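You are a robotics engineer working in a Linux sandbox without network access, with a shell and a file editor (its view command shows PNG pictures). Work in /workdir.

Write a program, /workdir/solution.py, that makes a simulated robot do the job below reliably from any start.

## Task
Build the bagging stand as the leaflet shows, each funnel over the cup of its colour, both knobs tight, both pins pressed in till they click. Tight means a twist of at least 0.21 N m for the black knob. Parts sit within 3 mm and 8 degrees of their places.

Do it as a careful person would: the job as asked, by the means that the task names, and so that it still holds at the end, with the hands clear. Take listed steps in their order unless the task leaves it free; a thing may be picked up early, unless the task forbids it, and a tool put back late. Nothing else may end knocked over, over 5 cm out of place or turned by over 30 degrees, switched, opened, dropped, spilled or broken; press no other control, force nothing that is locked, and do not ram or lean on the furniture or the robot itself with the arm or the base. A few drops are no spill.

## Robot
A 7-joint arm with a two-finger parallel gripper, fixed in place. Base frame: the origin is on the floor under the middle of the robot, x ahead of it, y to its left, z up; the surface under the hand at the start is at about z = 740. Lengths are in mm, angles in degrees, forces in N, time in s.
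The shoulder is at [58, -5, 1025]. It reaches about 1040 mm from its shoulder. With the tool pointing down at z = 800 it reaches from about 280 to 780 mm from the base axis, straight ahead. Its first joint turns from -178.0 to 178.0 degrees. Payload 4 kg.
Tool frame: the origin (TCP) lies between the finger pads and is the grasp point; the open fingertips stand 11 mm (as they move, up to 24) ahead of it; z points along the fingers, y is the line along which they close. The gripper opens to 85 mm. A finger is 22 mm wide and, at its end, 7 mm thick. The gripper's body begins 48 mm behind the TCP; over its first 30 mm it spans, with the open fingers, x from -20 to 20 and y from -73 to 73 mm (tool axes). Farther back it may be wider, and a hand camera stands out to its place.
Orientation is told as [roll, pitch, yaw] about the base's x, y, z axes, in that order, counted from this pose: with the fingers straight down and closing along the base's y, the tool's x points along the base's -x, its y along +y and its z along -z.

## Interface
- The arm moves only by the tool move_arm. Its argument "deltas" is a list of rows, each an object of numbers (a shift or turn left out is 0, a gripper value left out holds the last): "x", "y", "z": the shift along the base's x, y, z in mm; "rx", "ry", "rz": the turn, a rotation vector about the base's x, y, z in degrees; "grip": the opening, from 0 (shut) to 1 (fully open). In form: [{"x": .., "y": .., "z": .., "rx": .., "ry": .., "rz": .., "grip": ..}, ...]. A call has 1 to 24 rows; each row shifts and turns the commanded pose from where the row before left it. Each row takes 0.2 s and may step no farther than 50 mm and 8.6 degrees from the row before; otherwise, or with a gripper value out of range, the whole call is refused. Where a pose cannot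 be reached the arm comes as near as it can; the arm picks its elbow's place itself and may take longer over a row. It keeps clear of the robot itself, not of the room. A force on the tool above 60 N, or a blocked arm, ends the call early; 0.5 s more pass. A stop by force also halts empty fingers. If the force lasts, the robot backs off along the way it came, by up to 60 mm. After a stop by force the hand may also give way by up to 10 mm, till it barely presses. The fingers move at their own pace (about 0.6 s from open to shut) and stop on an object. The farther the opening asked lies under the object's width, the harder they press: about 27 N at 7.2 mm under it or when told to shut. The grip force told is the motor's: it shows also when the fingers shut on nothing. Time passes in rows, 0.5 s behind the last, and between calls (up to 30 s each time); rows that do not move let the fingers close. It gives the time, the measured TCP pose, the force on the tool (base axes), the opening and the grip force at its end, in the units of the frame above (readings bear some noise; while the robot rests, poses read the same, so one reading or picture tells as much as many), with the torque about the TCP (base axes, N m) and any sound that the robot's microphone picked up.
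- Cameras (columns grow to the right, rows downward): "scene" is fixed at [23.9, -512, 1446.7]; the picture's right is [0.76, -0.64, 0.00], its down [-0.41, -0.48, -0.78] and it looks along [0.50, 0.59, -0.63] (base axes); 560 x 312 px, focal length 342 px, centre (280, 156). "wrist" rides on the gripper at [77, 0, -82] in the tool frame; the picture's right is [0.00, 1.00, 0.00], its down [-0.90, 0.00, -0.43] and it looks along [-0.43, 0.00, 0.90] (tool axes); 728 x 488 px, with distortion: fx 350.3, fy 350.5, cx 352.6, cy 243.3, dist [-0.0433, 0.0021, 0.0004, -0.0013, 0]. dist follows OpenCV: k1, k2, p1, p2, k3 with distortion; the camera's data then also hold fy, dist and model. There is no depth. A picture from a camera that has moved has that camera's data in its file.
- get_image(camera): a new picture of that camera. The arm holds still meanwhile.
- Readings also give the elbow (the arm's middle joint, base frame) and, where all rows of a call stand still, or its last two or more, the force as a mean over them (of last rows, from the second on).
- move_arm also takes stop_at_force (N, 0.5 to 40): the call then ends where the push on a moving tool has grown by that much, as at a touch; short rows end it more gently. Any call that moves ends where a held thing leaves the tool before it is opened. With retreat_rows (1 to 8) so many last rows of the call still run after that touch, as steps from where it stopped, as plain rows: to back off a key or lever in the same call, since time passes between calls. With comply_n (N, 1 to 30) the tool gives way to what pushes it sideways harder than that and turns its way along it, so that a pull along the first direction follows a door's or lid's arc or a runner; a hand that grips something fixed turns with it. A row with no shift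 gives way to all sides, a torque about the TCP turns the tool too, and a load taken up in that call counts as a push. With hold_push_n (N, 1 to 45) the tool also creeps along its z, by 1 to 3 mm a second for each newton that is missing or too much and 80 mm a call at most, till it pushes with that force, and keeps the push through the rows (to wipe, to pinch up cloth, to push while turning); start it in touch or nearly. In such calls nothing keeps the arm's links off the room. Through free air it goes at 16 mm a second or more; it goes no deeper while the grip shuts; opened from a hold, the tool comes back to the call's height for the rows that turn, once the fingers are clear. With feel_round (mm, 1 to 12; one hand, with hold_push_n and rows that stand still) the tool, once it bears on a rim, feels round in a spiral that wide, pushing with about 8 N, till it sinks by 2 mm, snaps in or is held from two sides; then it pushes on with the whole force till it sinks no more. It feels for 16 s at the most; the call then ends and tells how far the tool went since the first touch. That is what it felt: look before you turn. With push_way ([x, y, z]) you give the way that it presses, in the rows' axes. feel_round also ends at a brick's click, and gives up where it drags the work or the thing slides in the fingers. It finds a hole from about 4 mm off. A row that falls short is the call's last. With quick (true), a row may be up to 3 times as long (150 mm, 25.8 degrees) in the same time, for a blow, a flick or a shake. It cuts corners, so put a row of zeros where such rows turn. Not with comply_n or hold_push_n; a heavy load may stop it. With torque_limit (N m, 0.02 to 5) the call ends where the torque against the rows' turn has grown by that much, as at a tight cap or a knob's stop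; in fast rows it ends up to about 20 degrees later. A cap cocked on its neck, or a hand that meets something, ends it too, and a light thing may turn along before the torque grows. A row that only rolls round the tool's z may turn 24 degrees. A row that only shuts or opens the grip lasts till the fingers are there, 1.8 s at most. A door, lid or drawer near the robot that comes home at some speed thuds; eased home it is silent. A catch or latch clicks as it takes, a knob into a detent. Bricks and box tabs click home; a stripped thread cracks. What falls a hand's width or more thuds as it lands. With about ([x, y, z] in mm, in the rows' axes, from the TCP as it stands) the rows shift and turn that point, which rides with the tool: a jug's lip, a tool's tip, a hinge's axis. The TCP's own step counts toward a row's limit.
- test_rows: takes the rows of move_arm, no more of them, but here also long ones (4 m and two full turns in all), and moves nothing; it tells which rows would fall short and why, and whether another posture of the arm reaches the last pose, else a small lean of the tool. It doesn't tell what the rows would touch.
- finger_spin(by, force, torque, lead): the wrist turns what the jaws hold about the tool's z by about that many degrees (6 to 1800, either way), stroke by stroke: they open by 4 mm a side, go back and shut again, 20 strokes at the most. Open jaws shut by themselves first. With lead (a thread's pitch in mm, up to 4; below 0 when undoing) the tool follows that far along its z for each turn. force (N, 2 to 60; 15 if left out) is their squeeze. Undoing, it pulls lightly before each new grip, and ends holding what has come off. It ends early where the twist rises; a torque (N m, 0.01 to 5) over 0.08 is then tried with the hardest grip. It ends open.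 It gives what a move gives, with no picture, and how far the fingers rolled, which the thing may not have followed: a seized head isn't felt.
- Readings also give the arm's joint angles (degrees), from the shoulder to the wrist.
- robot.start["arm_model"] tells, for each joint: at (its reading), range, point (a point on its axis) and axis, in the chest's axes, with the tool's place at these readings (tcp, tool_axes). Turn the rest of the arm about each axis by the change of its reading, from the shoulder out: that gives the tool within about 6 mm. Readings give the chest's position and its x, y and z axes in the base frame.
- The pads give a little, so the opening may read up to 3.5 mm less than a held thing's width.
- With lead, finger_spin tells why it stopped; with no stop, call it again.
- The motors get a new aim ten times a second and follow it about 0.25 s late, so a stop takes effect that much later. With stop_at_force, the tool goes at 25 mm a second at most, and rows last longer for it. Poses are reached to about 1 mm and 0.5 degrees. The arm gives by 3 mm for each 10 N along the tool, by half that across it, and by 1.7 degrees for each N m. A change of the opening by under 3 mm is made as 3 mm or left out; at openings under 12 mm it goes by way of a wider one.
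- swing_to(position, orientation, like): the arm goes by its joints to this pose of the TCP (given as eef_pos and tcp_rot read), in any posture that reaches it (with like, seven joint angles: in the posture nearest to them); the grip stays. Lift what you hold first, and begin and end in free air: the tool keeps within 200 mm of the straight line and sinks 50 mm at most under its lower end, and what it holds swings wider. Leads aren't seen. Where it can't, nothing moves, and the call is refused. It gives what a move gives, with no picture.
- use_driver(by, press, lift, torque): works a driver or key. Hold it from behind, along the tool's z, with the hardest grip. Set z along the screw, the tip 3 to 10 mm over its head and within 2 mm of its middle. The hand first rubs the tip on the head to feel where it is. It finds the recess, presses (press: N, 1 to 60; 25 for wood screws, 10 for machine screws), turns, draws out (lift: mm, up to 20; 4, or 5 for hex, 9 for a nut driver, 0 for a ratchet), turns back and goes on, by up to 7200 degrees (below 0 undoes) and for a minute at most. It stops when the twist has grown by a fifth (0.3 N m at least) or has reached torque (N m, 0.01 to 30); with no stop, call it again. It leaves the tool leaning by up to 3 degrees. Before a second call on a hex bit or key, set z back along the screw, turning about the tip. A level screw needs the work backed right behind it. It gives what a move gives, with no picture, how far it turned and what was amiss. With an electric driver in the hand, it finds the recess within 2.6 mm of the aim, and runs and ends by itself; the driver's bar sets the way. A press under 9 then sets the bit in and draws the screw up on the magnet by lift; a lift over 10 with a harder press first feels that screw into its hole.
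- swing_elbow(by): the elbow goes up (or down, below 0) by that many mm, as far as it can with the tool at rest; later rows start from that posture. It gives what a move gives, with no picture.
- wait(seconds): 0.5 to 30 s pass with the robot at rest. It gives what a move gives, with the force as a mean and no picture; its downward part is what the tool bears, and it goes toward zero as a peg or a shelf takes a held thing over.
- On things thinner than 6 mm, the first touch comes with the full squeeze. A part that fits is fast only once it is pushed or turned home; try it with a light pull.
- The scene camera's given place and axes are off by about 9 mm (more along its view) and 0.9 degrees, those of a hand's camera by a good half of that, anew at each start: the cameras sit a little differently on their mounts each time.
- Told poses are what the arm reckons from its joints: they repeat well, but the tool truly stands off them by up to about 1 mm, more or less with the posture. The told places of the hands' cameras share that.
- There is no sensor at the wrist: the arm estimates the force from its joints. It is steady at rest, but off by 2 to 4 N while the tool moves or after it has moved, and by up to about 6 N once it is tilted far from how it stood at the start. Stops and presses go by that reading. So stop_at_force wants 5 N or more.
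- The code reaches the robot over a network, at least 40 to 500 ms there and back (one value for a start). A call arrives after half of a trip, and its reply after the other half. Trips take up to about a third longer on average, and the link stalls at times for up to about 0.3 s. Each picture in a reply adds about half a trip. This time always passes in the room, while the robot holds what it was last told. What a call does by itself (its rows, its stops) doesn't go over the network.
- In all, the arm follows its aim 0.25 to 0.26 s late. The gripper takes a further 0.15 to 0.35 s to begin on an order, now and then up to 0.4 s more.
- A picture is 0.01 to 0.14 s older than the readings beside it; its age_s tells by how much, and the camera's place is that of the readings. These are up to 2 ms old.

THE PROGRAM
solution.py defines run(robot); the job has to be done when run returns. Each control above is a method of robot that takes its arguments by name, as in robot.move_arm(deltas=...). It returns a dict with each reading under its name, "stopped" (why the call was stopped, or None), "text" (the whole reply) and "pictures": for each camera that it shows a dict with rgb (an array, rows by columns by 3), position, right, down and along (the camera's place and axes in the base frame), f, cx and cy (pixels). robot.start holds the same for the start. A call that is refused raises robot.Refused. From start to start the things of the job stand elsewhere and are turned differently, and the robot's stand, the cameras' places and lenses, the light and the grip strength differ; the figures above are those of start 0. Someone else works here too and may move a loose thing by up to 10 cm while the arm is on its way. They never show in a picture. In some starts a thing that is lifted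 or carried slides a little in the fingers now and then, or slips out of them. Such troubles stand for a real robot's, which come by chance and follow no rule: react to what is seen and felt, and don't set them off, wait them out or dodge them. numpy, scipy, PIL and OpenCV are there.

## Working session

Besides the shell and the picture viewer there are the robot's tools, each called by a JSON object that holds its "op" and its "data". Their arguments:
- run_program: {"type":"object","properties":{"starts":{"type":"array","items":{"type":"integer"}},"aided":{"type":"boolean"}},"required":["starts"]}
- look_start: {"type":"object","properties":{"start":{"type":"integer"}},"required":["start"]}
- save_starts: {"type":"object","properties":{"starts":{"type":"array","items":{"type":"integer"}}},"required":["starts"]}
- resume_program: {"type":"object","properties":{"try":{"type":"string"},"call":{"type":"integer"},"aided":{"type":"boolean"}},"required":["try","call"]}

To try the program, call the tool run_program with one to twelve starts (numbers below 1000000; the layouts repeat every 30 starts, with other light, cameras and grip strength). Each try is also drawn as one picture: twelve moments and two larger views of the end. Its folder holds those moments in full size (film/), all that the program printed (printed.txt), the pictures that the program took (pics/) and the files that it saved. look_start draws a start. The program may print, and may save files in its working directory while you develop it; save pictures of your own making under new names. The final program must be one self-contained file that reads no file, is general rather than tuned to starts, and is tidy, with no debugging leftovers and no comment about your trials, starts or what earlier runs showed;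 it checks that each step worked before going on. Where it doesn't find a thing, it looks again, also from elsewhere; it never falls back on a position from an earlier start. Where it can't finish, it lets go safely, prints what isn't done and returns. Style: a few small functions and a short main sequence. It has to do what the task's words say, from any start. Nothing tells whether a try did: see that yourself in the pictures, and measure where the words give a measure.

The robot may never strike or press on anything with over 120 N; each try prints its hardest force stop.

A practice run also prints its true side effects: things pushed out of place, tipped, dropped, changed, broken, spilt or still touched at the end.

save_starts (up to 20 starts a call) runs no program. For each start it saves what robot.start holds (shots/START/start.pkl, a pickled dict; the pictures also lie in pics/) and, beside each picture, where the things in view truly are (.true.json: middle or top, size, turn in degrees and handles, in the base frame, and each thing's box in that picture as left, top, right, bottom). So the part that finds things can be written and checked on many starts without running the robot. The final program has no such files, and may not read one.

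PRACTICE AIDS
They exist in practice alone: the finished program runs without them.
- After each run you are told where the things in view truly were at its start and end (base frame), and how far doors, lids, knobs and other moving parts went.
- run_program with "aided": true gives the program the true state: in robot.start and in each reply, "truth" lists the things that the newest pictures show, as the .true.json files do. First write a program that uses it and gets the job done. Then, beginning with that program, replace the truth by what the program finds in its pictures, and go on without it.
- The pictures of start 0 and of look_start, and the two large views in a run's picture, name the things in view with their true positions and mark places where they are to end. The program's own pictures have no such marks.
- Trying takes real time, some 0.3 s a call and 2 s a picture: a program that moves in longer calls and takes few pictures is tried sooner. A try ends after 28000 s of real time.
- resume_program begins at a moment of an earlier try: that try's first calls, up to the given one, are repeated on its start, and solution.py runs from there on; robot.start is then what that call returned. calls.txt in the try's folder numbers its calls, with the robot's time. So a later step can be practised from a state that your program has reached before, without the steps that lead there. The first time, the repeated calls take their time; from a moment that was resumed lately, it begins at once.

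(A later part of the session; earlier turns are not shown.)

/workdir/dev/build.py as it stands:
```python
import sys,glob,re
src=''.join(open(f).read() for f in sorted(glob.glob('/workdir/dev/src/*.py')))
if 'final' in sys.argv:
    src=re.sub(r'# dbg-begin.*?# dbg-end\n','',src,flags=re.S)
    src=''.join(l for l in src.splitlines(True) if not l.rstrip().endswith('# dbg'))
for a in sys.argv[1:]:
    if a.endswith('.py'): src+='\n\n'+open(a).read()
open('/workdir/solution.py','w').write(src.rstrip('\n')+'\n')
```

View /workdir/runs/040_start1000/film.png

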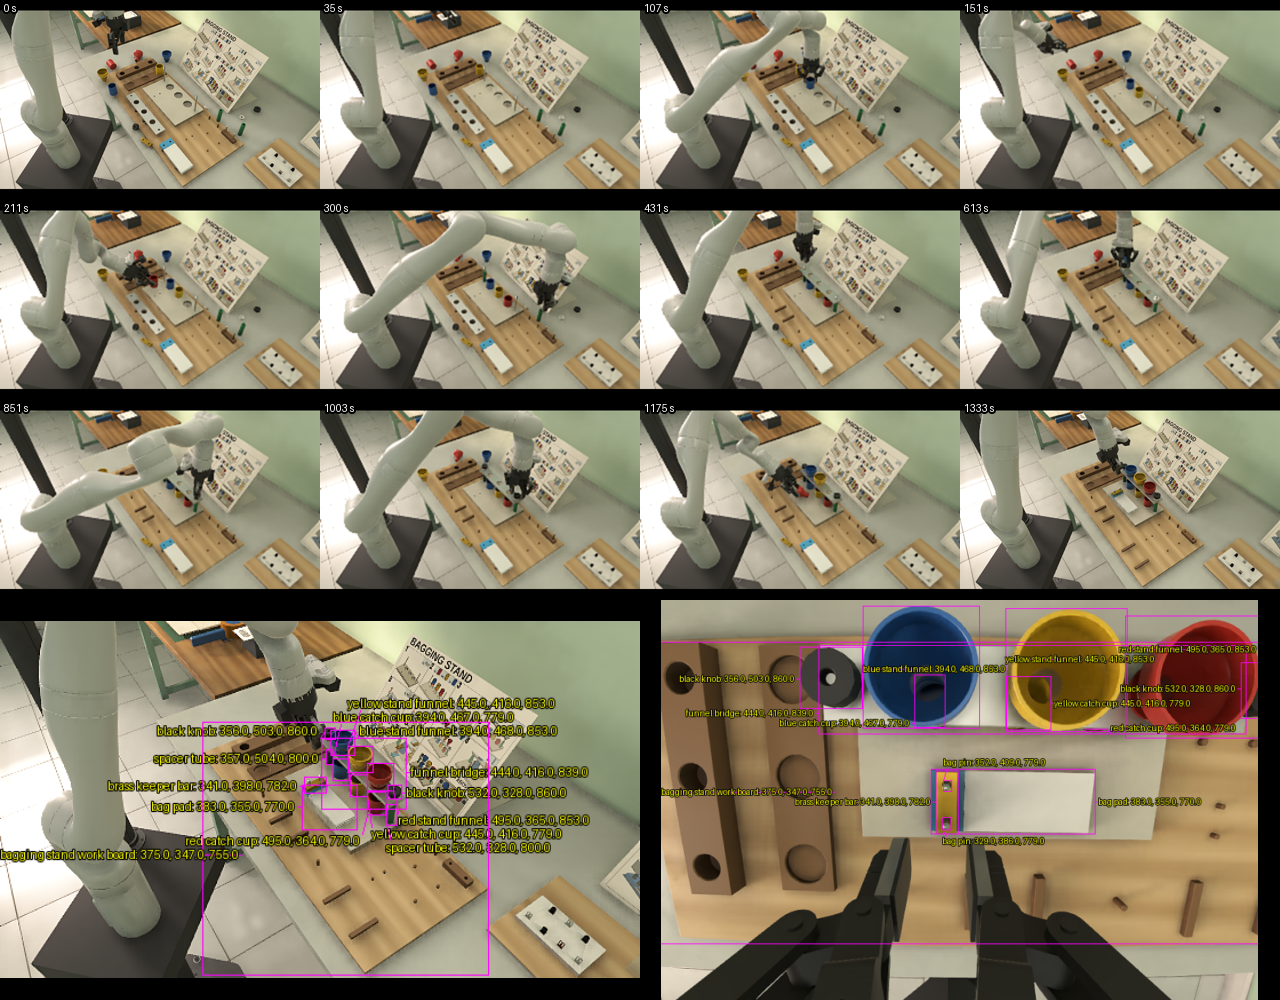

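```bash
cd /workdir && for r in 038_start213 038_start218; do echo $r; grep -E "^stroke|stopped|rolled" runs/$r/log.txt | cut -c1-420 | sed -E 's/time_s.*ft_torque/ft_torque/; s/joint angles.*axes: [^|]*//' | head -24; done; python - <<'EOF'
import cv2,numpy as np
ims=[cv2.resize(cv2.imread(f'runs/040_start{s}/film.png')[600:],None,fx=.85,fy=.85,interpolation=cv2.INTER_AREA) for s in (1001,1002,1003)]
cv2.imwrite('/tmp/a.png',np.vstack(ims))
EOF
```

```text
038_start213
#48 [429.7 431.5 812.5] [ 56.  55.  24.  67. -29.  72. -28.] [-1.3 -0.8 -0.1] 40.80 t=86/102 stopped in row 11: the force on the tool changed by as much  
#50 [428.8 430.3 802.3] [ 56.  55.  24.  68. -29.  71. -27.] [-0.8 -0.1 -2.1] 40.80 t=91/113 stopped in row 5: it sank and bears again, or is held from t 
#66 [479.9 380.8 813.1] [ 52.  48.  17.  78. -16.  56.  14.] [-3.3 -0.3 -0.9] 40.80 t=114/143 stopped in row 11: the force on the tool changed by as much  
#101 [389.8 465.3 928.5] [ 62.  28.  14.  99. -19.  32.  23.] [-1.6 -2.  -1.1] 17.60 t=176/225 stopped in row 11: the force on the tool changed by as much  
#121 [563.3 290.9 913.8] [ 43.  31.  20.  98. -23.  31.  20.] [-0.3 -1.3 -1.8] 17.60 t=217/290 stopped in row 14: the force on the tool changed by as much  
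#138 [478.4 381.5 852.2] [ 64.  50.  42.  77. -34.  66. -64.] [-1.2 -1.4 -1. ] 48.00 t=246/339 stopped in row 20: the force on the tool changed by as much  
#154 [391.9 468.9 887.5] [ 64.  43.  17.  75. -13.  63.  15.] [-1.8 -3.7  2.7] 22.00 t=268/368 stopped in row 8: the force on the tool changed by as much a 
#156 [390.5 467.6 868.1] [ 64.  43.  16.  79. -13.  57.  15.] [-2.9 -2.3  1.9] 22.00 t=273/385 stopped in row 5: it sank and bears again, or is held from t 
#172 [566.5 293.  887. ] [ 42.  46.  24.  70. -18.  68.  12.] [-1.4 -0.7 -1.6] 22.00 t=295/439 stopped in row 11: the force on the tool changed by as much  
#174 [565.5 292.5 867.9] [ 42.  45.  23.  75. -19.  61.  13.] [-2.5  1.   0.7] 22.00 t=300/461 stopped in row 5: it sank and bears again, or is held from t 
#188 [415.  316.1 793.1] [ 48.  36.   9. 114. -21.  18.  24.] [-2.6 -1.1 -1. ] 28.80 t=323/518 stopped in row 13: the force on the tool changed by as much  
#208 [392.5 469.5 890.7] [ 73.  48.  38.  71. -28.  72.  24.] [-2.6  0.3  0.9] 28.80 t=348/551 stopped in row 10: the force on the tool changed by as much  
stroke True [0.23, -0.25, 0.02]
stroke True [-0.05, -0.48, 0.03]
stroke True [0.23, -0.27, 0.05]
stroke True [0.43, 0.04, 0.05]
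stroke True [0.2, -0.1, 0.01]
stroke True [0.52, -0.52, 0.06]
stroke True [0.36, -0.48, 0.11]
#254 [391.4 469.2 882.8] [51. 44. -7. 72.  5. 64. 63.] [-1.2 -1.1 -2.8] 28.80 t=471/899 stopped in row 4: the torque grew by the amount asked; the c 
stroke False [0.34, -0.3, -0.29]
ft_torque: [0.39, -0.35, -0.05]|grip_width: 44.0|finger_force: 0.0||fingers rolled: 1.0|strokes: 2
#273 [566.4 292.8 886.8] [ 37.  46.  15.  68. -11.  69.   7.] [-0.2 -1.7 -0.1] 29.20 t=507/984 stopped in row 14: the force on the tool changed by as much  
stroke True [0.36, -0.3, 0.18]
038_start218
#56 [479.4  78.6 794.6] [ 23.  38.   6. 107.  12.  39.  64.] [ 0.9  0.9 -0.5] 40.50 t=141/167 stopped in row 13: the force on the tool changed by as much  
#93 [556.3 202.9 813.4] [ 30.  45.  13.  86. -12.  50.  48.] [ 0.4 -0.7  0.2] 40.70 t=216/245 stopped in row 12: the force on the tool changed by as much  
#95 [555.6 203.  803.1] [ 30.  45.  13.  87. -12.  48.  48.] [ 1.3 -0.2  0.8] 40.70 t=220/256 stopped in row 5: it sank and bears again, or is held from t 
#149 [559.6 257.8 930.1] [23. 41. -8. 69.  6. 72. -1.] [ 0.5  0.6 -1.2] 17.60 t=317/370 stopped in row 11: the force on the tool changed by as much  
#151 [558.6 257.1 907.4] [23. 42. -8. 72.  6. 68. -1.] [ 1.1 -1.1 -0.2] 17.60 t=321/378 stopped in row 5: the force on the tool changed by as much a 
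#153 [556.1 255.3 832.1] [22. 45. -8. 81.  6. 53. -1.] [ 1.  -1.6  0.8] 17.60 t=329/401 stopped in row 5: it sank and bears again, or is held from t 
#175 [562.7   6.8 930.3] [-3. 33. -6. 84.  3. 65. -3.] [ 0.9  0.6 -1.3] 17.60 t=365/441 stopped in row 11: the force on the tool changed by as much  
#229 [558.6   8.5 883.9] [-4. 36. -8. 87.  5. 59. -5.] [-0.7  0.  -0.2] 21.10 t=471/567 stopped in row 12: the force on the tool changed by as much  
#247 [557.4 256.2 889.3] [ 19.  44. -16.  73.  12.  67.  -5.] [ 1.2 -0.7 -0.1] 29.30 t=502/637 stopped in row 11: the force on the tool changed by as much  
stroke True [0.05, 0.36, -0.02]
stroke True [-0.13, 0.66, 0.0]
stroke True [0.1, 0.42, 0.04]
stroke True [-0.11, 0.39, 0.02]
stroke True [0.05, 0.26, 0.05]
stroke True [-0.09, 0.26, 0.01]
stroke True [0.01, 0.36, 0.14]
#295 [556.7 257.  880.5] [ 16.  44. -22.  75.  17.  64.  64.] [ 1.8 -1.  -0.8] 29.30 t=638/983 stopped in row 4: the torque grew by the amount asked; the c 
stroke False [-0.17, 0.37, -0.23]
ft_torque: [0.09, 0.19, 0.15]|grip_width: 44.4|finger_force: 0.0||fingers rolled: 21.0|strokes: 2|sto
#315 [563.1   8.3 890. ] [ 3. 35.  3. 88. -2. 57.  1.] [-0.1  0.7 -0.3] 29.50 t=684/1073 stopped in row 11: the force on the tool changed by as much  
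stroke True [-0.05, 0.18, 0.03]
stroke True [-0.38, 0.39, 0.01]
stroke True [-0.06, 0.33, 0.11]
stroke True [-0.1, 0.13, 0.03]
```

View /tmp/a.png

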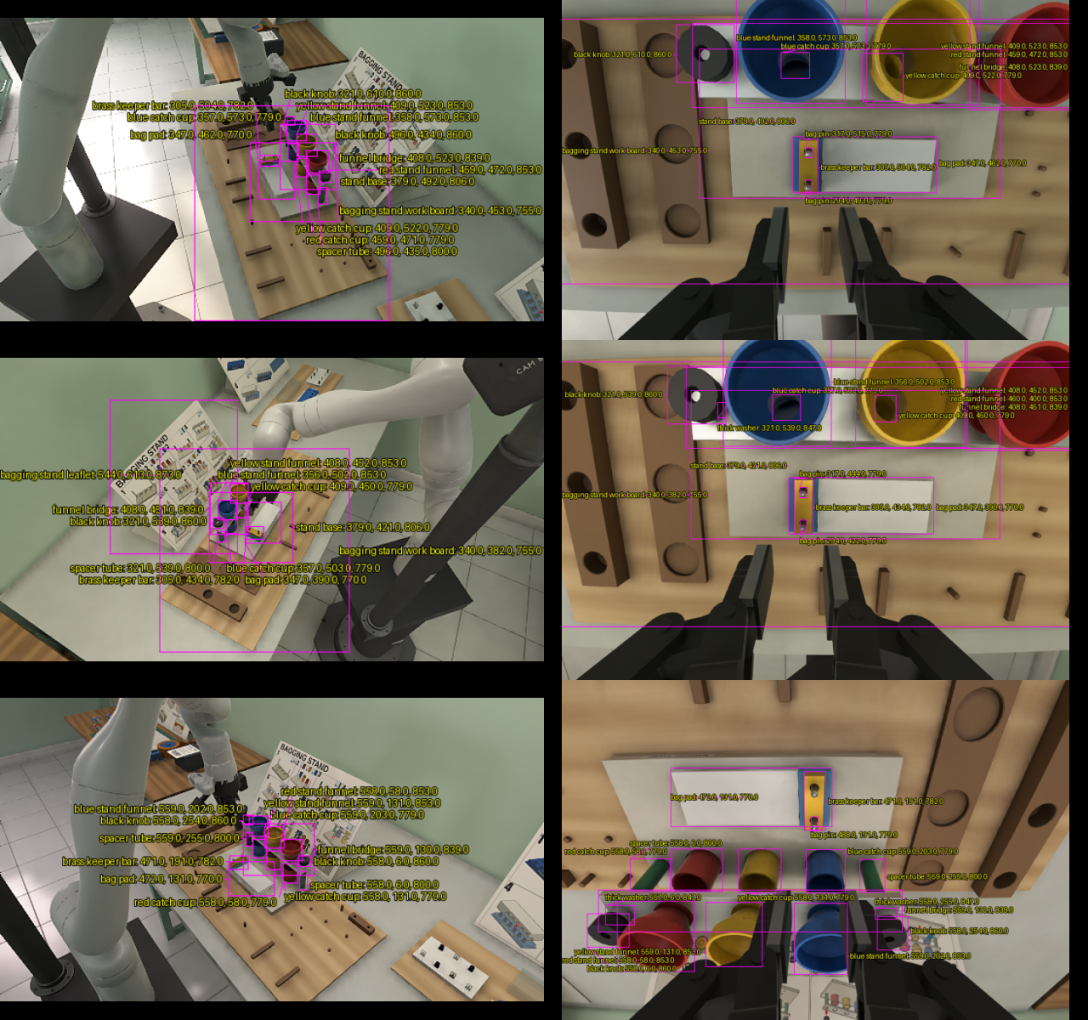

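```bash
cd /workdir && grep -h "fingers rolled" runs/0{17,29,38}_*/log.txt | sed -E 's/.*(fingers rolled)/\1/' | cut -c1-260 | sort | uniq -c | sort -k4,4n | head -50; grep -h "stroke False" runs/0{29,38}_*/log.txt | tr '\n' ' '
```

```text
      1 fingers rolled: 0.0|strokes: 2|stopped: the twist at the wrist rose to the torque asked for
      8 fingers rolled: 1.0|strokes: 2|stopped: the twist at the wrist rose to the torque asked for
      4 fingers rolled: 2.0|strokes: 2|stopped: the twist at the wrist rose to the torque asked for
      1 fingers rolled: 11.0|strokes: 2|stopped: the twist at the wrist rose to the torque asked for
      1 fingers rolled: 21.0|strokes: 2|stopped: the twist at the wrist rose to the torque asked for
      1 fingers rolled: 22.0|strokes: 2|stopped: the twist at the wrist rose to the torque asked for
     15 fingers rolled: 40.0|strokes: 1
      7 fingers rolled: 100.0|strokes: 2
stroke False [0.09, -0.15, 0.06] stroke False [0.14, 0.01, 0.05] stroke False [-0.27, 0.09, -0.25] stroke False [0.04, -0.08, 0.14] stroke False [-0.14, -0.26, -0.06] stroke False [0.12, -0.02, -0.02] stroke False [0.08, -0.02, -0.19] stroke False [-0.04, 0.05, -0.27] stroke False [-0.28, 0.03, -0.44] stroke False [-0.08, 0.04, -0.07] stroke False [-0.47, 0.34, -0.4] stroke False [0.48, -0.03, 0.11] stroke False [0.43, 0.0, 0.09] stroke False [0.54, -0.11, -0.15] stroke False [0.32, 0.01, 0.36] stroke False [0.31, 0.08, 0.25] stroke False [0.31, -0.24, 0.14] stroke False [0.18, -0.19, -0.27] stroke False [0.34, -0.3, -0.29] stroke False [0.35, -0.17, -0.02] stroke False [-0.17, 0.37, -0.23] stroke False [-0.22, 0.32, -0.04] stroke False [-0.11, -0.11, 0.13] stroke False [0.06, -0.31, 0.14] stroke False [-0.29, -0.25, -0.18] stroke False [-0.12, -0.21, -0.01] stroke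 False [0.08, -0.25, 0.06] stroke False [-0.12, -0.3, 0.1] stroke False [-0.13, -0.19, -0.13] 
```

```bash
cd /workdir && echo "dict(stop=0, then='/workdir/dev/x8.py')" > options.txt && python dev/build.py && cat dev/notes.sh dev/brief.sh
```

```text
#!/bin/bash
# notes.sh RUN : all notes after the exploration, with only those moves that were stopped
sed -n '/^right washer/,$p' /workdir/runs/$1/log.txt | grep -v -E 'look$|^swung|^board|^base|^straighten' | sed -E 's/ +/ /g; s/^(#[0-9]+ \[[^]]*\]) \[[^]]*\]/\1/; s/t=[0-9/]*//; s/stopped in row ([0-9]+):.*by as much( a)?/stop\1/; s/^(close look [0-9.]+ [0-9.]+).*/\1/' | awk '!/^#/ || /stop|[a-z]{4} *$/' | cut -c1-${2:-115}
#!/bin/bash
# troubles and weak fits of a run number
for r in /workdir/runs/$1_*; do echo "== $(basename $r) $(grep -c '^straighten' $r/log.txt) swings $(grep -c REFUSED $r/log.txt) refused, $(tail -1 $r/log.txt | grep -o 't=[0-9/]*')"; grep -E "^TROUBLE|^search|^held 0\.[0-3]|^confirm.* 0\.[0-3][0-9] \[|^seated.* 0\.[0-4][0-9] \[|^inspected 0\.[0-3]|^inspected *$" $r/log.txt | sed -E 's/ +/ /g; s/([0-9]\.[0-9])[0-9]\]/\1]/g; s/stopped on the way.*left the tool.*/slip/' | cut -c1-110 | uniq -c | sed -E 's/^ +1 //' | head -${2:-14}; done
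```

{"op": "run_program", "data": {"starts": [84,64,68,223], "aided": true}}

```text
start 84: the program ran to its end; ended at 536 s after 232 calls; force stops 0; side effects: none; picture: runs/041_start84/film.png
truly, at the start (base frame, mm): funnel bridge middle [339.0, 240.0, 765.0], turned -45.0 degrees; blue catch cup middle [286.0, 477.0, 777.0], turned -45.0 degrees; blue stand funnel middle [230.0, 696.0, 761.0], turned 8.0 degrees; yellow catch cup middle [381.0, 656.0, 766.0], turned -71.0 degrees; yellow stand funnel middle [172.0, 353.0, 779.0], turned -175.0 degrees; red catch cup middle [81.0, 530.0, 771.0], turned 15.0 degrees; red stand funnel middle [219.0, 544.0, 781.0], turned -45.0 degrees; spacer tube middle [815.0, 137.0, 758.0], turned -87.0 degrees; thick washer middle [641.0, 206.0, 753.0], turned 0.0 degrees; spacer tube middle [663.0, 261.0, 784.0], turned 100.0 degrees; thick washer middle [709.0, 118.0, 753.0], turned -51.0 degrees; bag pad middle [516.0, 50.0, 762.0], turned -45.0 degrees; brass keeper bar middle [585.0, 156.0, 755.0], turned 1.0 degrees; black knob middle [751.0, 236.0, 749.0], turned 173.0 degrees; black knob middle [614.0, 54.0, 758.0], turned -119.0 degrees; bag pin middle [706.0, 199.0, 777.0], turned -45.0 degrees
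truly, at the end (base frame, mm): funnel bridge middle [339.0, 240.0, 765.0], turned -45.0 degrees; blue catch cup middle [286.0, 477.0, 777.0], turned -45.0 degrees; blue stand funnel middle [230.0, 696.0, 761.0], turned 8.0 degrees; yellow catch cup middle [381.0, 656.0, 766.0], turned -71.0 degrees; yellow stand funnel middle [172.0, 353.0, 779.0], turned -175.0 degrees; red catch cup middle [81.0, 530.0, 771.0], turned 15.0 degrees; red stand funnel middle [219.0, 544.0, 781.0], turned -45.0 degrees; spacer tube middle [815.0, 137.0, 758.0], turned -87.0 degrees; thick washer middle [641.0, 207.0, 753.0], turned 0.0 degrees; spacer tube middle [663.0, 261.0, 784.0], turned 101.0 degrees; thick washer middle [709.0, 118.0, 753.0], turned -50.0 degrees; bag pad middle [516.0, 50.0, 762.0], turned -45.0 degrees; brass keeper bar middle [585.0, 156.0, 755.0], turned 2.0 degrees; black knob middle [751.0, 236.0, 749.0], turned 173.0 degrees; black knob middle [615.0, 54.0, 758.0], turned -119.0 degrees; bag pin middle [387.0, 373.0, 780.0], turned 60.0 degrees

start 64: the program ran to its end; ended at 564 s after 235 calls; force stops 0; side effects: none; picture: runs/041_start64/film.png
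truly, at the start (base frame, mm): funnel bridge middle [233.0, 346.0, 765.0], turned -45.0 degrees; blue catch cup middle [40.0, 485.0, 775.0], turned 88.0 degrees; blue stand funnel middle [207.0, 826.0, 761.0], turned 82.0 degrees; yellow catch cup middle [259.0, 734.0, 766.0], turned -94.0 degrees; yellow stand funnel middle [-22.0, 697.0, 761.0], turned 37.0 degrees; red catch cup middle [-30.0, 559.0, 775.0], turned 125.0 degrees; red stand funnel middle [106.0, 696.0, 780.0], turned -77.0 degrees; spacer tube middle [532.0, 409.0, 784.0], turned 133.0 degrees; thick washer middle [542.0, 290.0, 753.0], turned -69.0 degrees; spacer tube middle [650.0, 367.0, 775.0], turned -153.0 degrees; thick washer middle [592.0, 385.0, 744.0], turned 7.0 degrees; bag pad middle [410.0, 156.0, 762.0], turned -45.0 degrees; brass keeper bar middle [585.0, 223.0, 755.0], turned 59.0 degrees; black knob middle [680.0, 284.0, 752.0], turned -160.0 degrees; black knob middle [576.0, 148.0, 752.0], turned -169.0 degrees; bag pin middle [600.0, 305.0, 777.0], turned -45.0 degrees
truly, at the end (base frame, mm): funnel bridge middle [233.0, 346.0, 765.0], turned -45.0 degrees; blue catch cup middle [40.0, 485.0, 775.0], turned 89.0 degrees; blue stand funnel middle [207.0, 826.0, 761.0], turned 82.0 degrees; yellow catch cup middle [259.0, 734.0, 766.0], turned -94.0 degrees; yellow stand funnel middle [-22.0, 697.0, 761.0], turned 37.0 degrees; red catch cup middle [-30.0, 559.0, 775.0], turned 125.0 degrees; red stand funnel middle [106.0, 696.0, 780.0], turned -77.0 degrees; spacer tube middle [532.0, 409.0, 784.0], turned 133.0 degrees; thick washer middle [542.0, 290.0, 753.0], turned -69.0 degrees; spacer tube middle [650.0, 367.0, 775.0], turned -153.0 degrees; thick washer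 middle [592.0, 385.0, 744.0], turned 7.0 degrees; bag pad middle [410.0, 156.0, 762.0], turned -45.0 degrees; brass keeper bar middle [585.0, 223.0, 755.0], turned 59.0 degrees; black knob middle [680.0, 284.0, 752.0], turned -160.0 degrees; black knob middle [576.0, 148.0, 752.0], turned -169.0 degrees; bag pin middle [281.0, 479.0, 779.0], turned 61.0 degrees

start 68: the program ran to its end; ended at 669 s after 293 calls; force stops 0; side effects: none; picture: runs/041_start68/film.png
truly, at the start (base frame, mm): funnel bridge middle [360.0, 130.0, 765.0], turned -90.0 degrees; blue catch cup middle [341.0, 548.0, 760.0], turned 12.0 degrees; blue stand funnel middle [661.0, 468.0, 770.0], turned 129.0 degrees; yellow catch cup middle [580.0, 335.0, 777.0], turned -90.0 degrees; yellow stand funnel middle [483.0, 388.0, 779.0], turned -106.0 degrees; red catch cup middle [309.0, 336.0, 775.0], turned 133.0 degrees; red stand funnel middle [501.0, 548.0, 761.0], turned 122.0 degrees; spacer tube middle [607.0, -37.0, 784.0], turned 110.0 degrees; thick washer middle [735.0, -242.0, 744.0], turned 45.0 degrees; spacer tube middle [538.0, -137.0, 784.0], turned 109.0 degrees; thick washer middle [727.0, -131.0, 744.0], turned 14.0 degrees; bag pad middle [350.0, -130.0, 762.0], turned -90.0 degrees; brass keeper bar middle [454.0, -255.0, 751.0], turned 54.0 degrees; black knob middle [556.0, -44.0, 758.0], turned -7.0 degrees; black knob middle [418.0, -142.0, 758.0], turned -98.0 degrees; bag pin middle [590.0, -158.0, 777.0], turned -90.0 degrees
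truly, at the end (base frame, mm): funnel bridge middle [360.0, 130.0, 765.0], turned -90.0 degrees; blue catch cup middle [341.0, 548.0, 760.0], turned 12.0 degrees; blue stand funnel middle [661.0, 468.0, 770.0], turned 129.0 degrees; yellow catch cup middle [580.0, 335.0, 777.0], turned -90.0 degrees; yellow stand funnel middle [483.0, 388.0, 779.0], turned -106.0 degrees; red catch cup middle [309.0, 336.0, 775.0], turned 133.0 degrees; red stand funnel middle [501.0, 548.0, 761.0], turned 122.0 degrees; spacer tube middle [607.0, -37.0, 784.0], turned 110.0 degrees; thick washer middle [735.0, -242.0, 744.0], turned 45.0 degrees; spacer tube middle [538.0, -137.0, 784.0], turned 109.0 degrees; bag pad middle [350.0, -130.0, 762.0], turned -90.0 degrees; brass keeper bar middle [454.0, -255.0, 751.0], turned 54.0 degrees; black knob middle [556.0, -44.0, 758.0], turned -7.0 degrees; black knob middle [450.0, -200.0, 758.0], turned -102.0 degrees; bag pin middle [487.0, 190.0, 779.0], turned 105.0 degrees; bag pin middle [455.0, 190.0, 779.0], turned 120.0 degrees
the near pin does not click and is taken to be upside down; trying again

start 223: the program ran to its end; ended at 826 s after 340 calls; force stops 0; side effects: none; picture: runs/041_start223/film.png
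truly, at the start (base frame, mm): funnel bridge middle [360.0, 130.0, 765.0], turned -90.0 degrees; blue catch cup middle [490.0, 335.0, 777.0], turned -90.0 degrees; blue stand funnel middle [573.0, 480.0, 779.0], turned -104.0 degrees; yellow catch cup middle [652.0, 477.0, 766.0], turned 24.0 degrees; yellow stand funnel middle [347.0, 529.0, 761.0], turned -143.0 degrees; red catch cup middle [319.0, 377.0, 775.0], turned 49.0 degrees; red stand funnel middle [416.0, 520.0, 761.0], turned 130.0 degrees; spacer tube middle [693.0, -108.0, 775.0], turned -151.0 degrees; thick washer middle [595.0, -244.0, 750.0], turned -162.0 degrees; spacer tube middle [810.0, -142.0, 775.0], turned 64.0 degrees; thick washer middle [616.0, -127.0, 753.0], turned 168.0 degrees; bag pad middle [350.0, -130.0, 762.0], turned -90.0 degrees; brass keeper bar middle [463.0, -67.0, 755.0], turned 53.0 degrees; black knob middle [545.0, -214.0, 758.0], turned 167.0 degrees; black knob middle [470.0, -129.0, 758.0], turned -44.0 degrees; bag pin middle [590.0, -158.0, 777.0], turned -90.0 degrees
truly, at the end (base frame, mm): funnel bridge middle [360.0, 130.0, 765.0], turned -90.0 degrees; blue stand funnel middle [573.0, 480.0, 779.0], turned -104.0 degrees; yellow catch cup middle [652.0, 477.0, 766.0], turned 24.0 degrees; yellow stand funnel middle [347.0, 529.0, 761.0], turned -143.0 degrees; red catch cup middle [319.0, 377.0, 775.0], turned 49.0 degrees; red stand funnel middle [416.0, 520.0, 761.0], turned 130.0 degrees; spacer tube middle [693.0, -108.0, 775.0], turned -151.0 degrees; thick washer middle [595.0, -245.0, 750.0], turned -161.0 degrees; spacer tube middle [810.0, -142.0, 775.0], turned 64.0 degrees; thick washer middle [616.0, -127.0, 753.0], turned 168.0 degrees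; bag pad middle [350.0, -130.0, 762.0], turned -90.0 degrees; brass keeper bar middle [463.0, -67.0, 755.0], turned 53.0 degrees; black knob middle [545.0, -214.0, 758.0], turned 167.0 degrees; black knob middle [470.0, -129.0, 758.0], turned -44.0 degrees; bag pin middle [487.0, 190.0, 779.0], turned -137.0 degrees; bag pin middle [455.0, 190.0, 779.0], turned 90.0 degrees
the far pin does not click and is taken to be upside down; trying again
the far pin is not home; trying again
```

```bash
cd /workdir; for s in 84 64 68 223; do echo "== $s"; grep -E "^(DROP|search|inspected|close look|plan|pressed|TROUBLE|seated|===|Trace)" runs/041_start$s/log.txt | sed -E 's/\[\[.*\]\]//; s/ +/ /g; s/([0-9]\.[0-9])[0-9]+/\1/g; s/leans//' | cut -c1-105; done
```

```text
== 84
=== state0 at call 31 time 47.5 real 129
DROP far pin [-98.9 11.8 36.6] [ 0. -1. -0.0]
search far pin 3 0.7 [-92.8 16.9 28.9]
inspected 0.7 [-93. 16.7 29.2] 89.5 | truth [ 0.8 0.5 -0.8] tilt 90
close look 139.8 0.5 [ 1.4 -2.3 -0.1] 34.6 15.1 | truth [-0.6 2.8 0.6] tilt 90
DROP far pin [39.6 10.4 91.1] [ 0. -1. 0.]
=== state13 at call 73
search far pin 3 0.7 [36.5 13.9 29.2]
inspected 0.8 [36.5 13.4 27.5] 89.8 | truth [0.6 0.4 0.9] tilt 90
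close look 141.4 0.5 [ 1.7 -0.1 -0.3] 30.9 26.6 | truth [-1.2 0.6 0.7] tilt 90
plan far pin False 8.6 22  0.0 15.0
inspected 0.6 [135.4 25.9 30.0] 90.5 | truth [-0.2 0.5 -1.6] tilt 90
plan far pin True 6.1 22  55.0 35.0
pressed snap 1.8
seated? far pin 0.7 [ 1.6 -0.3 0.4] 0.1 | truth [-1.2 0.9 1.8] tilt 0
DROP near pin [99.4 18.5 35.1] [-1. -0. -0.]
search near pin 3 0.6 [99.1 16.6 26.0]
inspected 0.8 [98.9 16.6 26.3] 89.4 | truth [-106.4 120.5 14.5] tilt 0
close look 142.0 0.6 [-0.4 1.6 0.0] 31.1 10.9 | truth [ 1. -1.2 0.7] tilt 90
DROP near pin [180.8 -39.8 135.5] [0. 1. 0.]
=== state14 at call 169
search near pin 3 0.6 [177.4 -39.8 11.3]
inspected 0.5 [177.6 -39.4 10.0] 84.3 | truth [-122.4 215.8 30.8] tilt 0
close look 126.8 0.5 [ 0.6 0.7 -0.4 ] 27.0 9.6 | truth [-0.1 -0.9 1.2] tilt 90
plan near pin False 6.6 22  0.0 0.0
inspected 0.4 [308.2 129.1 28.8] 96.1 | truth [ 1. -2.2 0. ] tilt 90
plan near pin True 6.1 22  55.0 35.0
pressed snap -1.9
seated? near pin 0.7 [ 0.9 -0.8 0.2] 0.2 | truth [22. 23.6 1.5] tilt 0
== 64
=== state0 at call 29 time 44.2 real 136
DROP far pin [100.1 10.1 35.3] [-1. -0. -0.]
search far pin 3 0.5 [ 187.6 -113.9 15.6]
inspected 0.5 [ 187.2 -107.7 19.0] 90.0 | truth [ 23.1 152.6 7.4] tilt 90
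close look 108.0 0.7 [-2.4 -1.9 0.0] 4.1 3.6 | truth [ 25.6 154.5 1.3] tilt 90
TROUBLE in drop the far pin is not in the fingers
=== state13 at call 67
search far pin 3 0.3 [95.3 17.9 27.9]
inspected 0.5 [96.9 17.3 28.1] 89.0 | truth [-1.5 0.3 -1.8] tilt 90
close look 136.5 0.6 [ 0.5 0.1 -0.2] 19.5 51.5 | truth [-2.1 0.2 -1.3] tilt 90
plan far pin False 8.6 22  0.0 15.0
inspected 0.5 [316.2 127.2 27.1] 90.0 | truth [ 0.7 -0.3 -0.8] tilt 90
plan far pin True 6.0 22  45.0 45.0
pressed snap -0.0
seated? far pin 0.7 [0.4 0.0 0.1] 0.3 | truth [-0.9 0.2 -0.3] tilt 1
DROP near pin [100.1 10.9 33.6] [ 0. -1. 0.]
search near pin 3 0.5 [99.5 9.9 29.0]
inspected 0.5 [99.0 9.4 28.4 ] 90.2 | truth [-101.1 125.6 10.2] tilt 1
close look 106.4 0.5 [ 1.1 -0.6 -0.5 ] 6.0 58.5 | truth [-102.2 126.2 11.3] tilt 1
DROP near pin [269.3 -21.5 136.6] [ 1. 0.0 -0. ]
=== state14 at call 174
search near pin 3 0.6 [267.7 -20.6 11.5]
inspected 0.5 [267.5 -21.7 10.2] 85.8 | truth [-198.4 266.6 28.4] tilt 1
close look 108.1 0.7 [ 0.2 0.5 -0.9] 56.0 40.0 | truth [-198.6 266.1 27.6] tilt 1
plan near pin False 6.3 22  0.2 0.0
inspected 0.5 [310.9 126.3 27.8] 91.0 | truth [-332.6 192.4 10.8] tilt 1
plan near pin True 5.6 22  55.0 35.0
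pressed snap -0.8
seated? near pin 0.6 [ 0.9 -1.1 0.4] 0.7 | truth [23.2 22.8 -0.4] tilt 0
== 68
=== state0 at call 34 time 46.7 real 112
DROP far pin [41.0 11.3 34.3] [-0.7 0.7 0.0]
search far pin 3 0.5 [38.5 13.1 29.4]
inspected 0.6 [38.9 11.5 29.1] 89.3 | truth [ 1. 0.7 -1.7] tilt 90
close look 102.3 0.4 [-2.0 -1.8 0.1] 17.9 11.9 | truth [ 3. 2.5 -0.5] tilt 90
DROP far pin [-101.3 9.4 92.2] [-1. 0. 0.]
=== state13 at call 75
search far pin 3 0.6 [-99.7 12.4 28.0]
inspected 0.5 [-100.4 12.3 26.0] 88.5 | truth [0.9 1.3 1.4] tilt 90
close look 178.4 0.5 [ 0.3 1.2 -0.0] 40.7 39.0 | truth [ 0.6 0. -0.6] tilt 90
plan far pin False 7.1 22  0.2 0.0
inspected 0.5 [136.3 -5.8 26.3] 87.9 | truth [0.5 1. 1.1] tilt 90
plan far pin True 6.1 22  55.0 35.0
pressed snap 2.3
seated? far pin 0.7 [ 0.5 -0.6 0.2] 0.1 | truth [-0.7 1. -0.2] tilt 0
DROP near pin [100.3 9.0 34.6] [-0. -1. 0.]
search near pin 3 0.7 [101.4 9.8 29.8]
inspected 0.6 [100.9 9.0 27.5 ] 85.0 | truth [ 0.6 -0. 0.2] tilt 90
close look 102.5 0.4 [ 0.1 -0.4 -0.0] 46.0 22.6 | truth [ 0.4 0.4 -0.2] tilt 90
DROP near pin [259.7 19.8 135.4 ] [-1. -0.0 0.0]
=== state14 at call 171
search near pin 3 0.5 [263.1 21.3 13.4]
inspected 0.6 [262.8 20.6 9.4] 83.9 | truth [1.3 0.9 2.3] tilt 90
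close look 101.9 0.4 [ 0.7 1.7 -0.1] 13.4 23.4 | truth [ 0.5 -0.9 -0.1] tilt 90
plan near pin False 7.1 22  0.4 0.0
inspected 0.5 [136.0 -3.8 26.8] 91.3 | truth [0.6 0. 0.9] tilt 90
plan near pin True 6.1 22  55.0 35.0
pressed -1.7
TROUBLE the near pin does not click and is taken to be upside down 
inspected 0.5 [-62.2 -5.9 53.3] 1.2 | truth [ 0.9 -1.2 -15.1] tilt 180
plan near pin False 13.6 22  35.0 55.0
inspected 0.6 [155.9 -5.3 22.1] 115.9 | truth [ 0.5 0.9 -0.9] tilt 115
plan near pin False 6.9 22  37.9 12.0
inspected 0.5 [133.9 -4.8 28.4] 89.1 | truth [ 0.1 0.9 -1.3] tilt 90
plan near pin True 6.5 22  45.0 45.0
pressed snap 0.2
seated? near pin 0.8 [ 0.1 -0.6 0.1] 0.0 | truth [-0.9 1. -1. ] tilt 0
== 223
=== state0 at call 33 time 50.4 real 135
DROP far pin [-29.7 9.2 35.4] [-0.7 0.7 -0. ]
search far pin 3 0.5 [-30.0 11.1 28.3]
inspected 0.5 [-30.8 10.3 25.3] 88.2 | truth [-1. -1.4 1.6] tilt 90
close look 102.0 0.5 [ 0.1 -3.9 -0.6] 16.9 31.6 | truth [-1.1 2.6 -0.4] tilt 90
DROP far pin [-100.5 10.0 93.5] [-1. 0. 0.0]
=== state13 at call 69
search far pin 3 0.6 [-98.2 8.2 24.9]
inspected 0.5 [-100.3 7.6 26.6] 89.0 | truth [0.8 0.2 0.3] tilt 90
close look 178.9 0.6 [ 0.7 1.1 -0.2] 27.5 16.7 | truth [ 0. -1. -0.6] tilt 90
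plan far pin False 7.1 22  0.1 0.0
inspected 0.5 [134.7 -5.1 28.8 ] 98.0 | truth [-0.6 -0.8 -1.8] tilt 90
plan far pin True 7.9 22  43.0 55.0
pressed -12.7
TROUBLE the far pin does not click and is taken to be upside down 
inspected 0.5 [-61.1 27.7 38.7] 3.7 | truth [ 0.8 -0.8 3.3] tilt 3
plan far pin False 15.2 22  51.3 35.0
inspected 0.4 [129.2 -7.3 31.2] 98.7 | truth [ 2.4 -0.2 -4.1] tilt 90
plan far pin True 8.3 22  43.7 55.0
pressed -11.4
TROUBLE the far pin is not home 
search far pin 3 0.5 [-81.3 18.2 26.9]
inspected 0.5 [-81.6 18.2 24.5] 87.6 | truth [ 0.2 -1.4 2.4] tilt 90
close look 132.5 0.5 [-1.7 0.7 -0.2] 13.0 27.6 | truth [ 1.9 -2.2 -0.8] tilt 90
plan far pin False 9.2 22  0.1 0.0
inspected 0.4 [131.9 -5.5 23.9] 83.8 | truth [ 0.8 -0.8 3. ] tilt 90
plan far pin True 7.4 22  45.0 45.0
pressed snap -1.4
seated? far pin 0.7 [ 0.1 -0.9 0.7] 0.5 | truth [-0.4 0. -0.3] tilt 0
DROP near pin [30.4 9.7 35.5] [-0.7 0.7 -0.0]
search near pin 3 0.4 [29.2 11.0 30.2]
inspected 0.5 [28.0 10.3 27.6] 92.2 | truth [16.3 88.7 11. ] tilt 0
close look 102.7 0.6 [-1.5 -2.1 -0.3] 5.8 16.5 | truth [17.8 90.8 11.1] tilt 0
DROP near pin [101.1 10.9 154.2] [ 0.7 0.7 -0. ]
=== state14 at call 287
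search near pin 3 0.5 [105.7 12.7 27.2]
inspected 0.5 [105.7 11.2 28.2] 93.0 | truth [ 15.3 166.3 10.5] tilt 0
close look 106.4 0.5 [-0.3 1.6 -1.0] 39.1 27.2 | truth [ 15.6 164.7 11.7] tilt 0
plan near pin False 7.0 22  0.0 0.0
inspected 0.5 [133.4 -6.5 25.8] 91.7 | truth [ 33.1 194.1 12.9] tilt 0
plan near pin True 6.7 22  45.0 45.0
pressed snap -1.9
seated? near pin 0.8 [ 0.0 -0.4 0.5] 0.1 | truth [31.8 0.7 0.2] tilt 0
```

```bash
cd /workdir && awk '/plan far pin True 7.9/,/TROUBLE the far pin is not home/' runs/041_start223/log.txt | grep -v -E '^swung|^board|^base|^straighten' | sed -E 's/ +/ /g; s/^(#[0-9]+ \[[^]]*\]) \[[^]]*\]/\1/; s/t=[0-9/]*//; s/stopped in row ([0-9]+):.*by as much( a)?/stop\1/' | cut -c1-130 | awk '/plan far pin False/{skip=1} /plan far pin True 8.3/{skip=0} !skip'
```

```text
plan far pin True 7.90 22 leans 43.03 55.00
#108 [453.1 -63.2 813.9] [0.2 2.3 1.5] 22.80  
#109 look
confirm far pin 0.53 [-0.28 2.64 -0.08] 2.95 | truth [-0.3 -3.4 -1.7] tilt 90
#110 [454.3 -55.5 812.4] [-1.1 0.7 -0.1] 22.80  
#111 [454.3 -29.3 782.5] [-1.2 0.7 0.6] 22.80  
#112 [454.3 -30.3 781. ] [-1.3 0.3 0.6] 22.80  stop5 
#113 [454.9 -29.7 781.5] [-1.1 0.5 1.6] 5.60  
#114 [454.1 -29.3 806.1] [-0.9 1.6 -1. ] 5.60  
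#115 [480.4 204.1 846. ] [-2.2 -1. 0. ] 5.60  
#116 look
held 0.69 [-0.78 -0.56 0.23] [0.04 0.33 0.53] | truth [ 0.1 -1.8 2.5] tilt 6
#117 [479.6 203.7 830.4] [-1.4 0.6 -1.4] 5.60  
#118 [479. 202.4 830.5] [-0.9 1.4 -2.1] 5.60  
#119 look
held 0.65 [-0.39 -0.05 0.22] [ 0.02 -0.3 0.37] | truth [ 0.6 -1.7 2.7] tilt 5
#120 [479.1 202.4 830.4] [-0.8 1.3 -2.1] 5.60  
#121 [478.3 203.1 828.9] [-0.3 1.4 -0.7] 5.60  
#122 [478.5 203.8 815.8] [0.2 0.6 0.7] 5.60  stop14 
#123 [479. 204.2 815.4] [-4. 2.3 20.2] 6.00  
#124 [479.4 203.7 795.2] [-1.6 4.1 5.3] 5.60  
pressed -12.74
#125 [479.3 203.7 795.2] [-1.1 1.2 -1.2] 12.70  
#126 [479. 201.8 837.4] [-3. 0.6 -1.8] 12.70  
#127 [480.1 186.5 852. ] [-0.2 -0.5 -0.8] 0.00  
#128 [480.4 186.5 842.1] [0. 0. 1.4] 0.00  
#129 [480.9 188.4 845.6] [-0.1 0.6 0. ] 0.00  
#130 [487.5 191.2 833.3] [-2.6 0.1 3.8] 0.00  stop21 
#131 [480.3 187.6 873.3] [-0.6 1.3 -3.1] 0.00  
#132 [480.2 187.8 872.9] [-0.8 1.4 -3.2] 20.00  
TROUBLE the far pin does not click and is taken to be upside down 
#133 [479.4 187.7 911.2] [ 0.3 0.4 -1.6] 20.00  
#134 [431.3 205.3 887.4] [0.3 1.8 1. ] 85.20  
#135 look
#136 [465.2 183.4 891.6] [-1.3 2.5 -1.4] 85.20  
#137 look
#138 [455.7 143.7 888.9] [-0.5 2.6 -0.4] 85.20  
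#139 look
inspected 0.58 [-61.17 27.77 38.79] 3.77 | truth [ 0.8 -0.8 3.3] tilt 3
plan far pin True 8.35 22 leans 43.72 55.00
#164 [454.4 -59.4 816.3] [-1.7 4.1 -0.1] 21.60  
#165 look
confirm far pin 0.47 [-0.02 0.59 0. ] 0.20 | truth [ 2.5 -0.8 -4.1] tilt 90
#166 [454.1 -55.3 813. ] [-1.9 2.6 0.4] 21.60  
#167 [454.4 -27.9 784.1] [-1.3 1.5 1.1] 21.60  
#168 [454.2 -29.1 781.5] [-1.4 0. 1.9] 21.60  stop5 
#169 [454.1 -28.3 782.3] [0.1 0.5 2.6] 5.60  
#170 [453.4 -28.1 806.9] [-0.8 3.4 -1.1] 5.60  
#171 [477.2 206. 846.9] [-2.7 -1.8 0.2] 5.60  
#172 look
held 0.41 [0.02 0.15 0.55] [ 0.01 -0. -0.09] | truth [ 1.9 -4.9 0.6] tilt 169
#173 [480.1 202.8 830. ] [-3. 0.2 -1.2] 5.60  
#174 look
held 0.47 [-0.08 0.21 0.61] [ 0.01 0.02 -0.17] | truth [ 2.1 -3.8 0.6] tilt 169
#175 [480.1 203.2 831.2] [-3. 0.1 -2.4] 5.60  
#176 [479.7 203.3 818.8] [-1.5 0.1 0.1] 5.60  stop12 
#177 [479.5 203.6 818.7] [-2. 0.9 7.6] 5.60  
felt {} 10.12 None
#178 [479.1 202.8 816.5] [-0.9 1.5 6.2] 6.00  
felt {'feel_round': 3} 7.92 [-0.5, -0.8, -2.1]
#179 [479.8 203.7 814.4] [-3.2 3.1 19.8] 6.00  
#180 [477.8 204. 798.8] [-2.5 4.6 14.2] 5.60  
#181 [477.5 204.6 797.1] [-4.4 5.5 20.2] 5.60  
pressed -11.48
#182 [477.5 204.5 797. ] [-1.7 0.4 -0.4] 12.70  
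#183 [477.4 200.1 831.1] [-2.5 -0.3 -2.5] 12.70  
#184 [481.8 186.7 855.5] [-1. 2.3 -0.3] 0.00  
#185 [482.1 186.7 846.4] [-1.5 1.5 -0.2] 0.00  
#186 [481.8 186.9 804.7] [1. 0.4 2.3] 0.00  
#187 [481.3 186.7 874.9] [-1.2 -0.5 -2.8] 0.00  
#188 [481.4 186.9 874.5] [-1.4 -0.6 -2.2] 20.00  
TROUBLE the far pin is not home 
```

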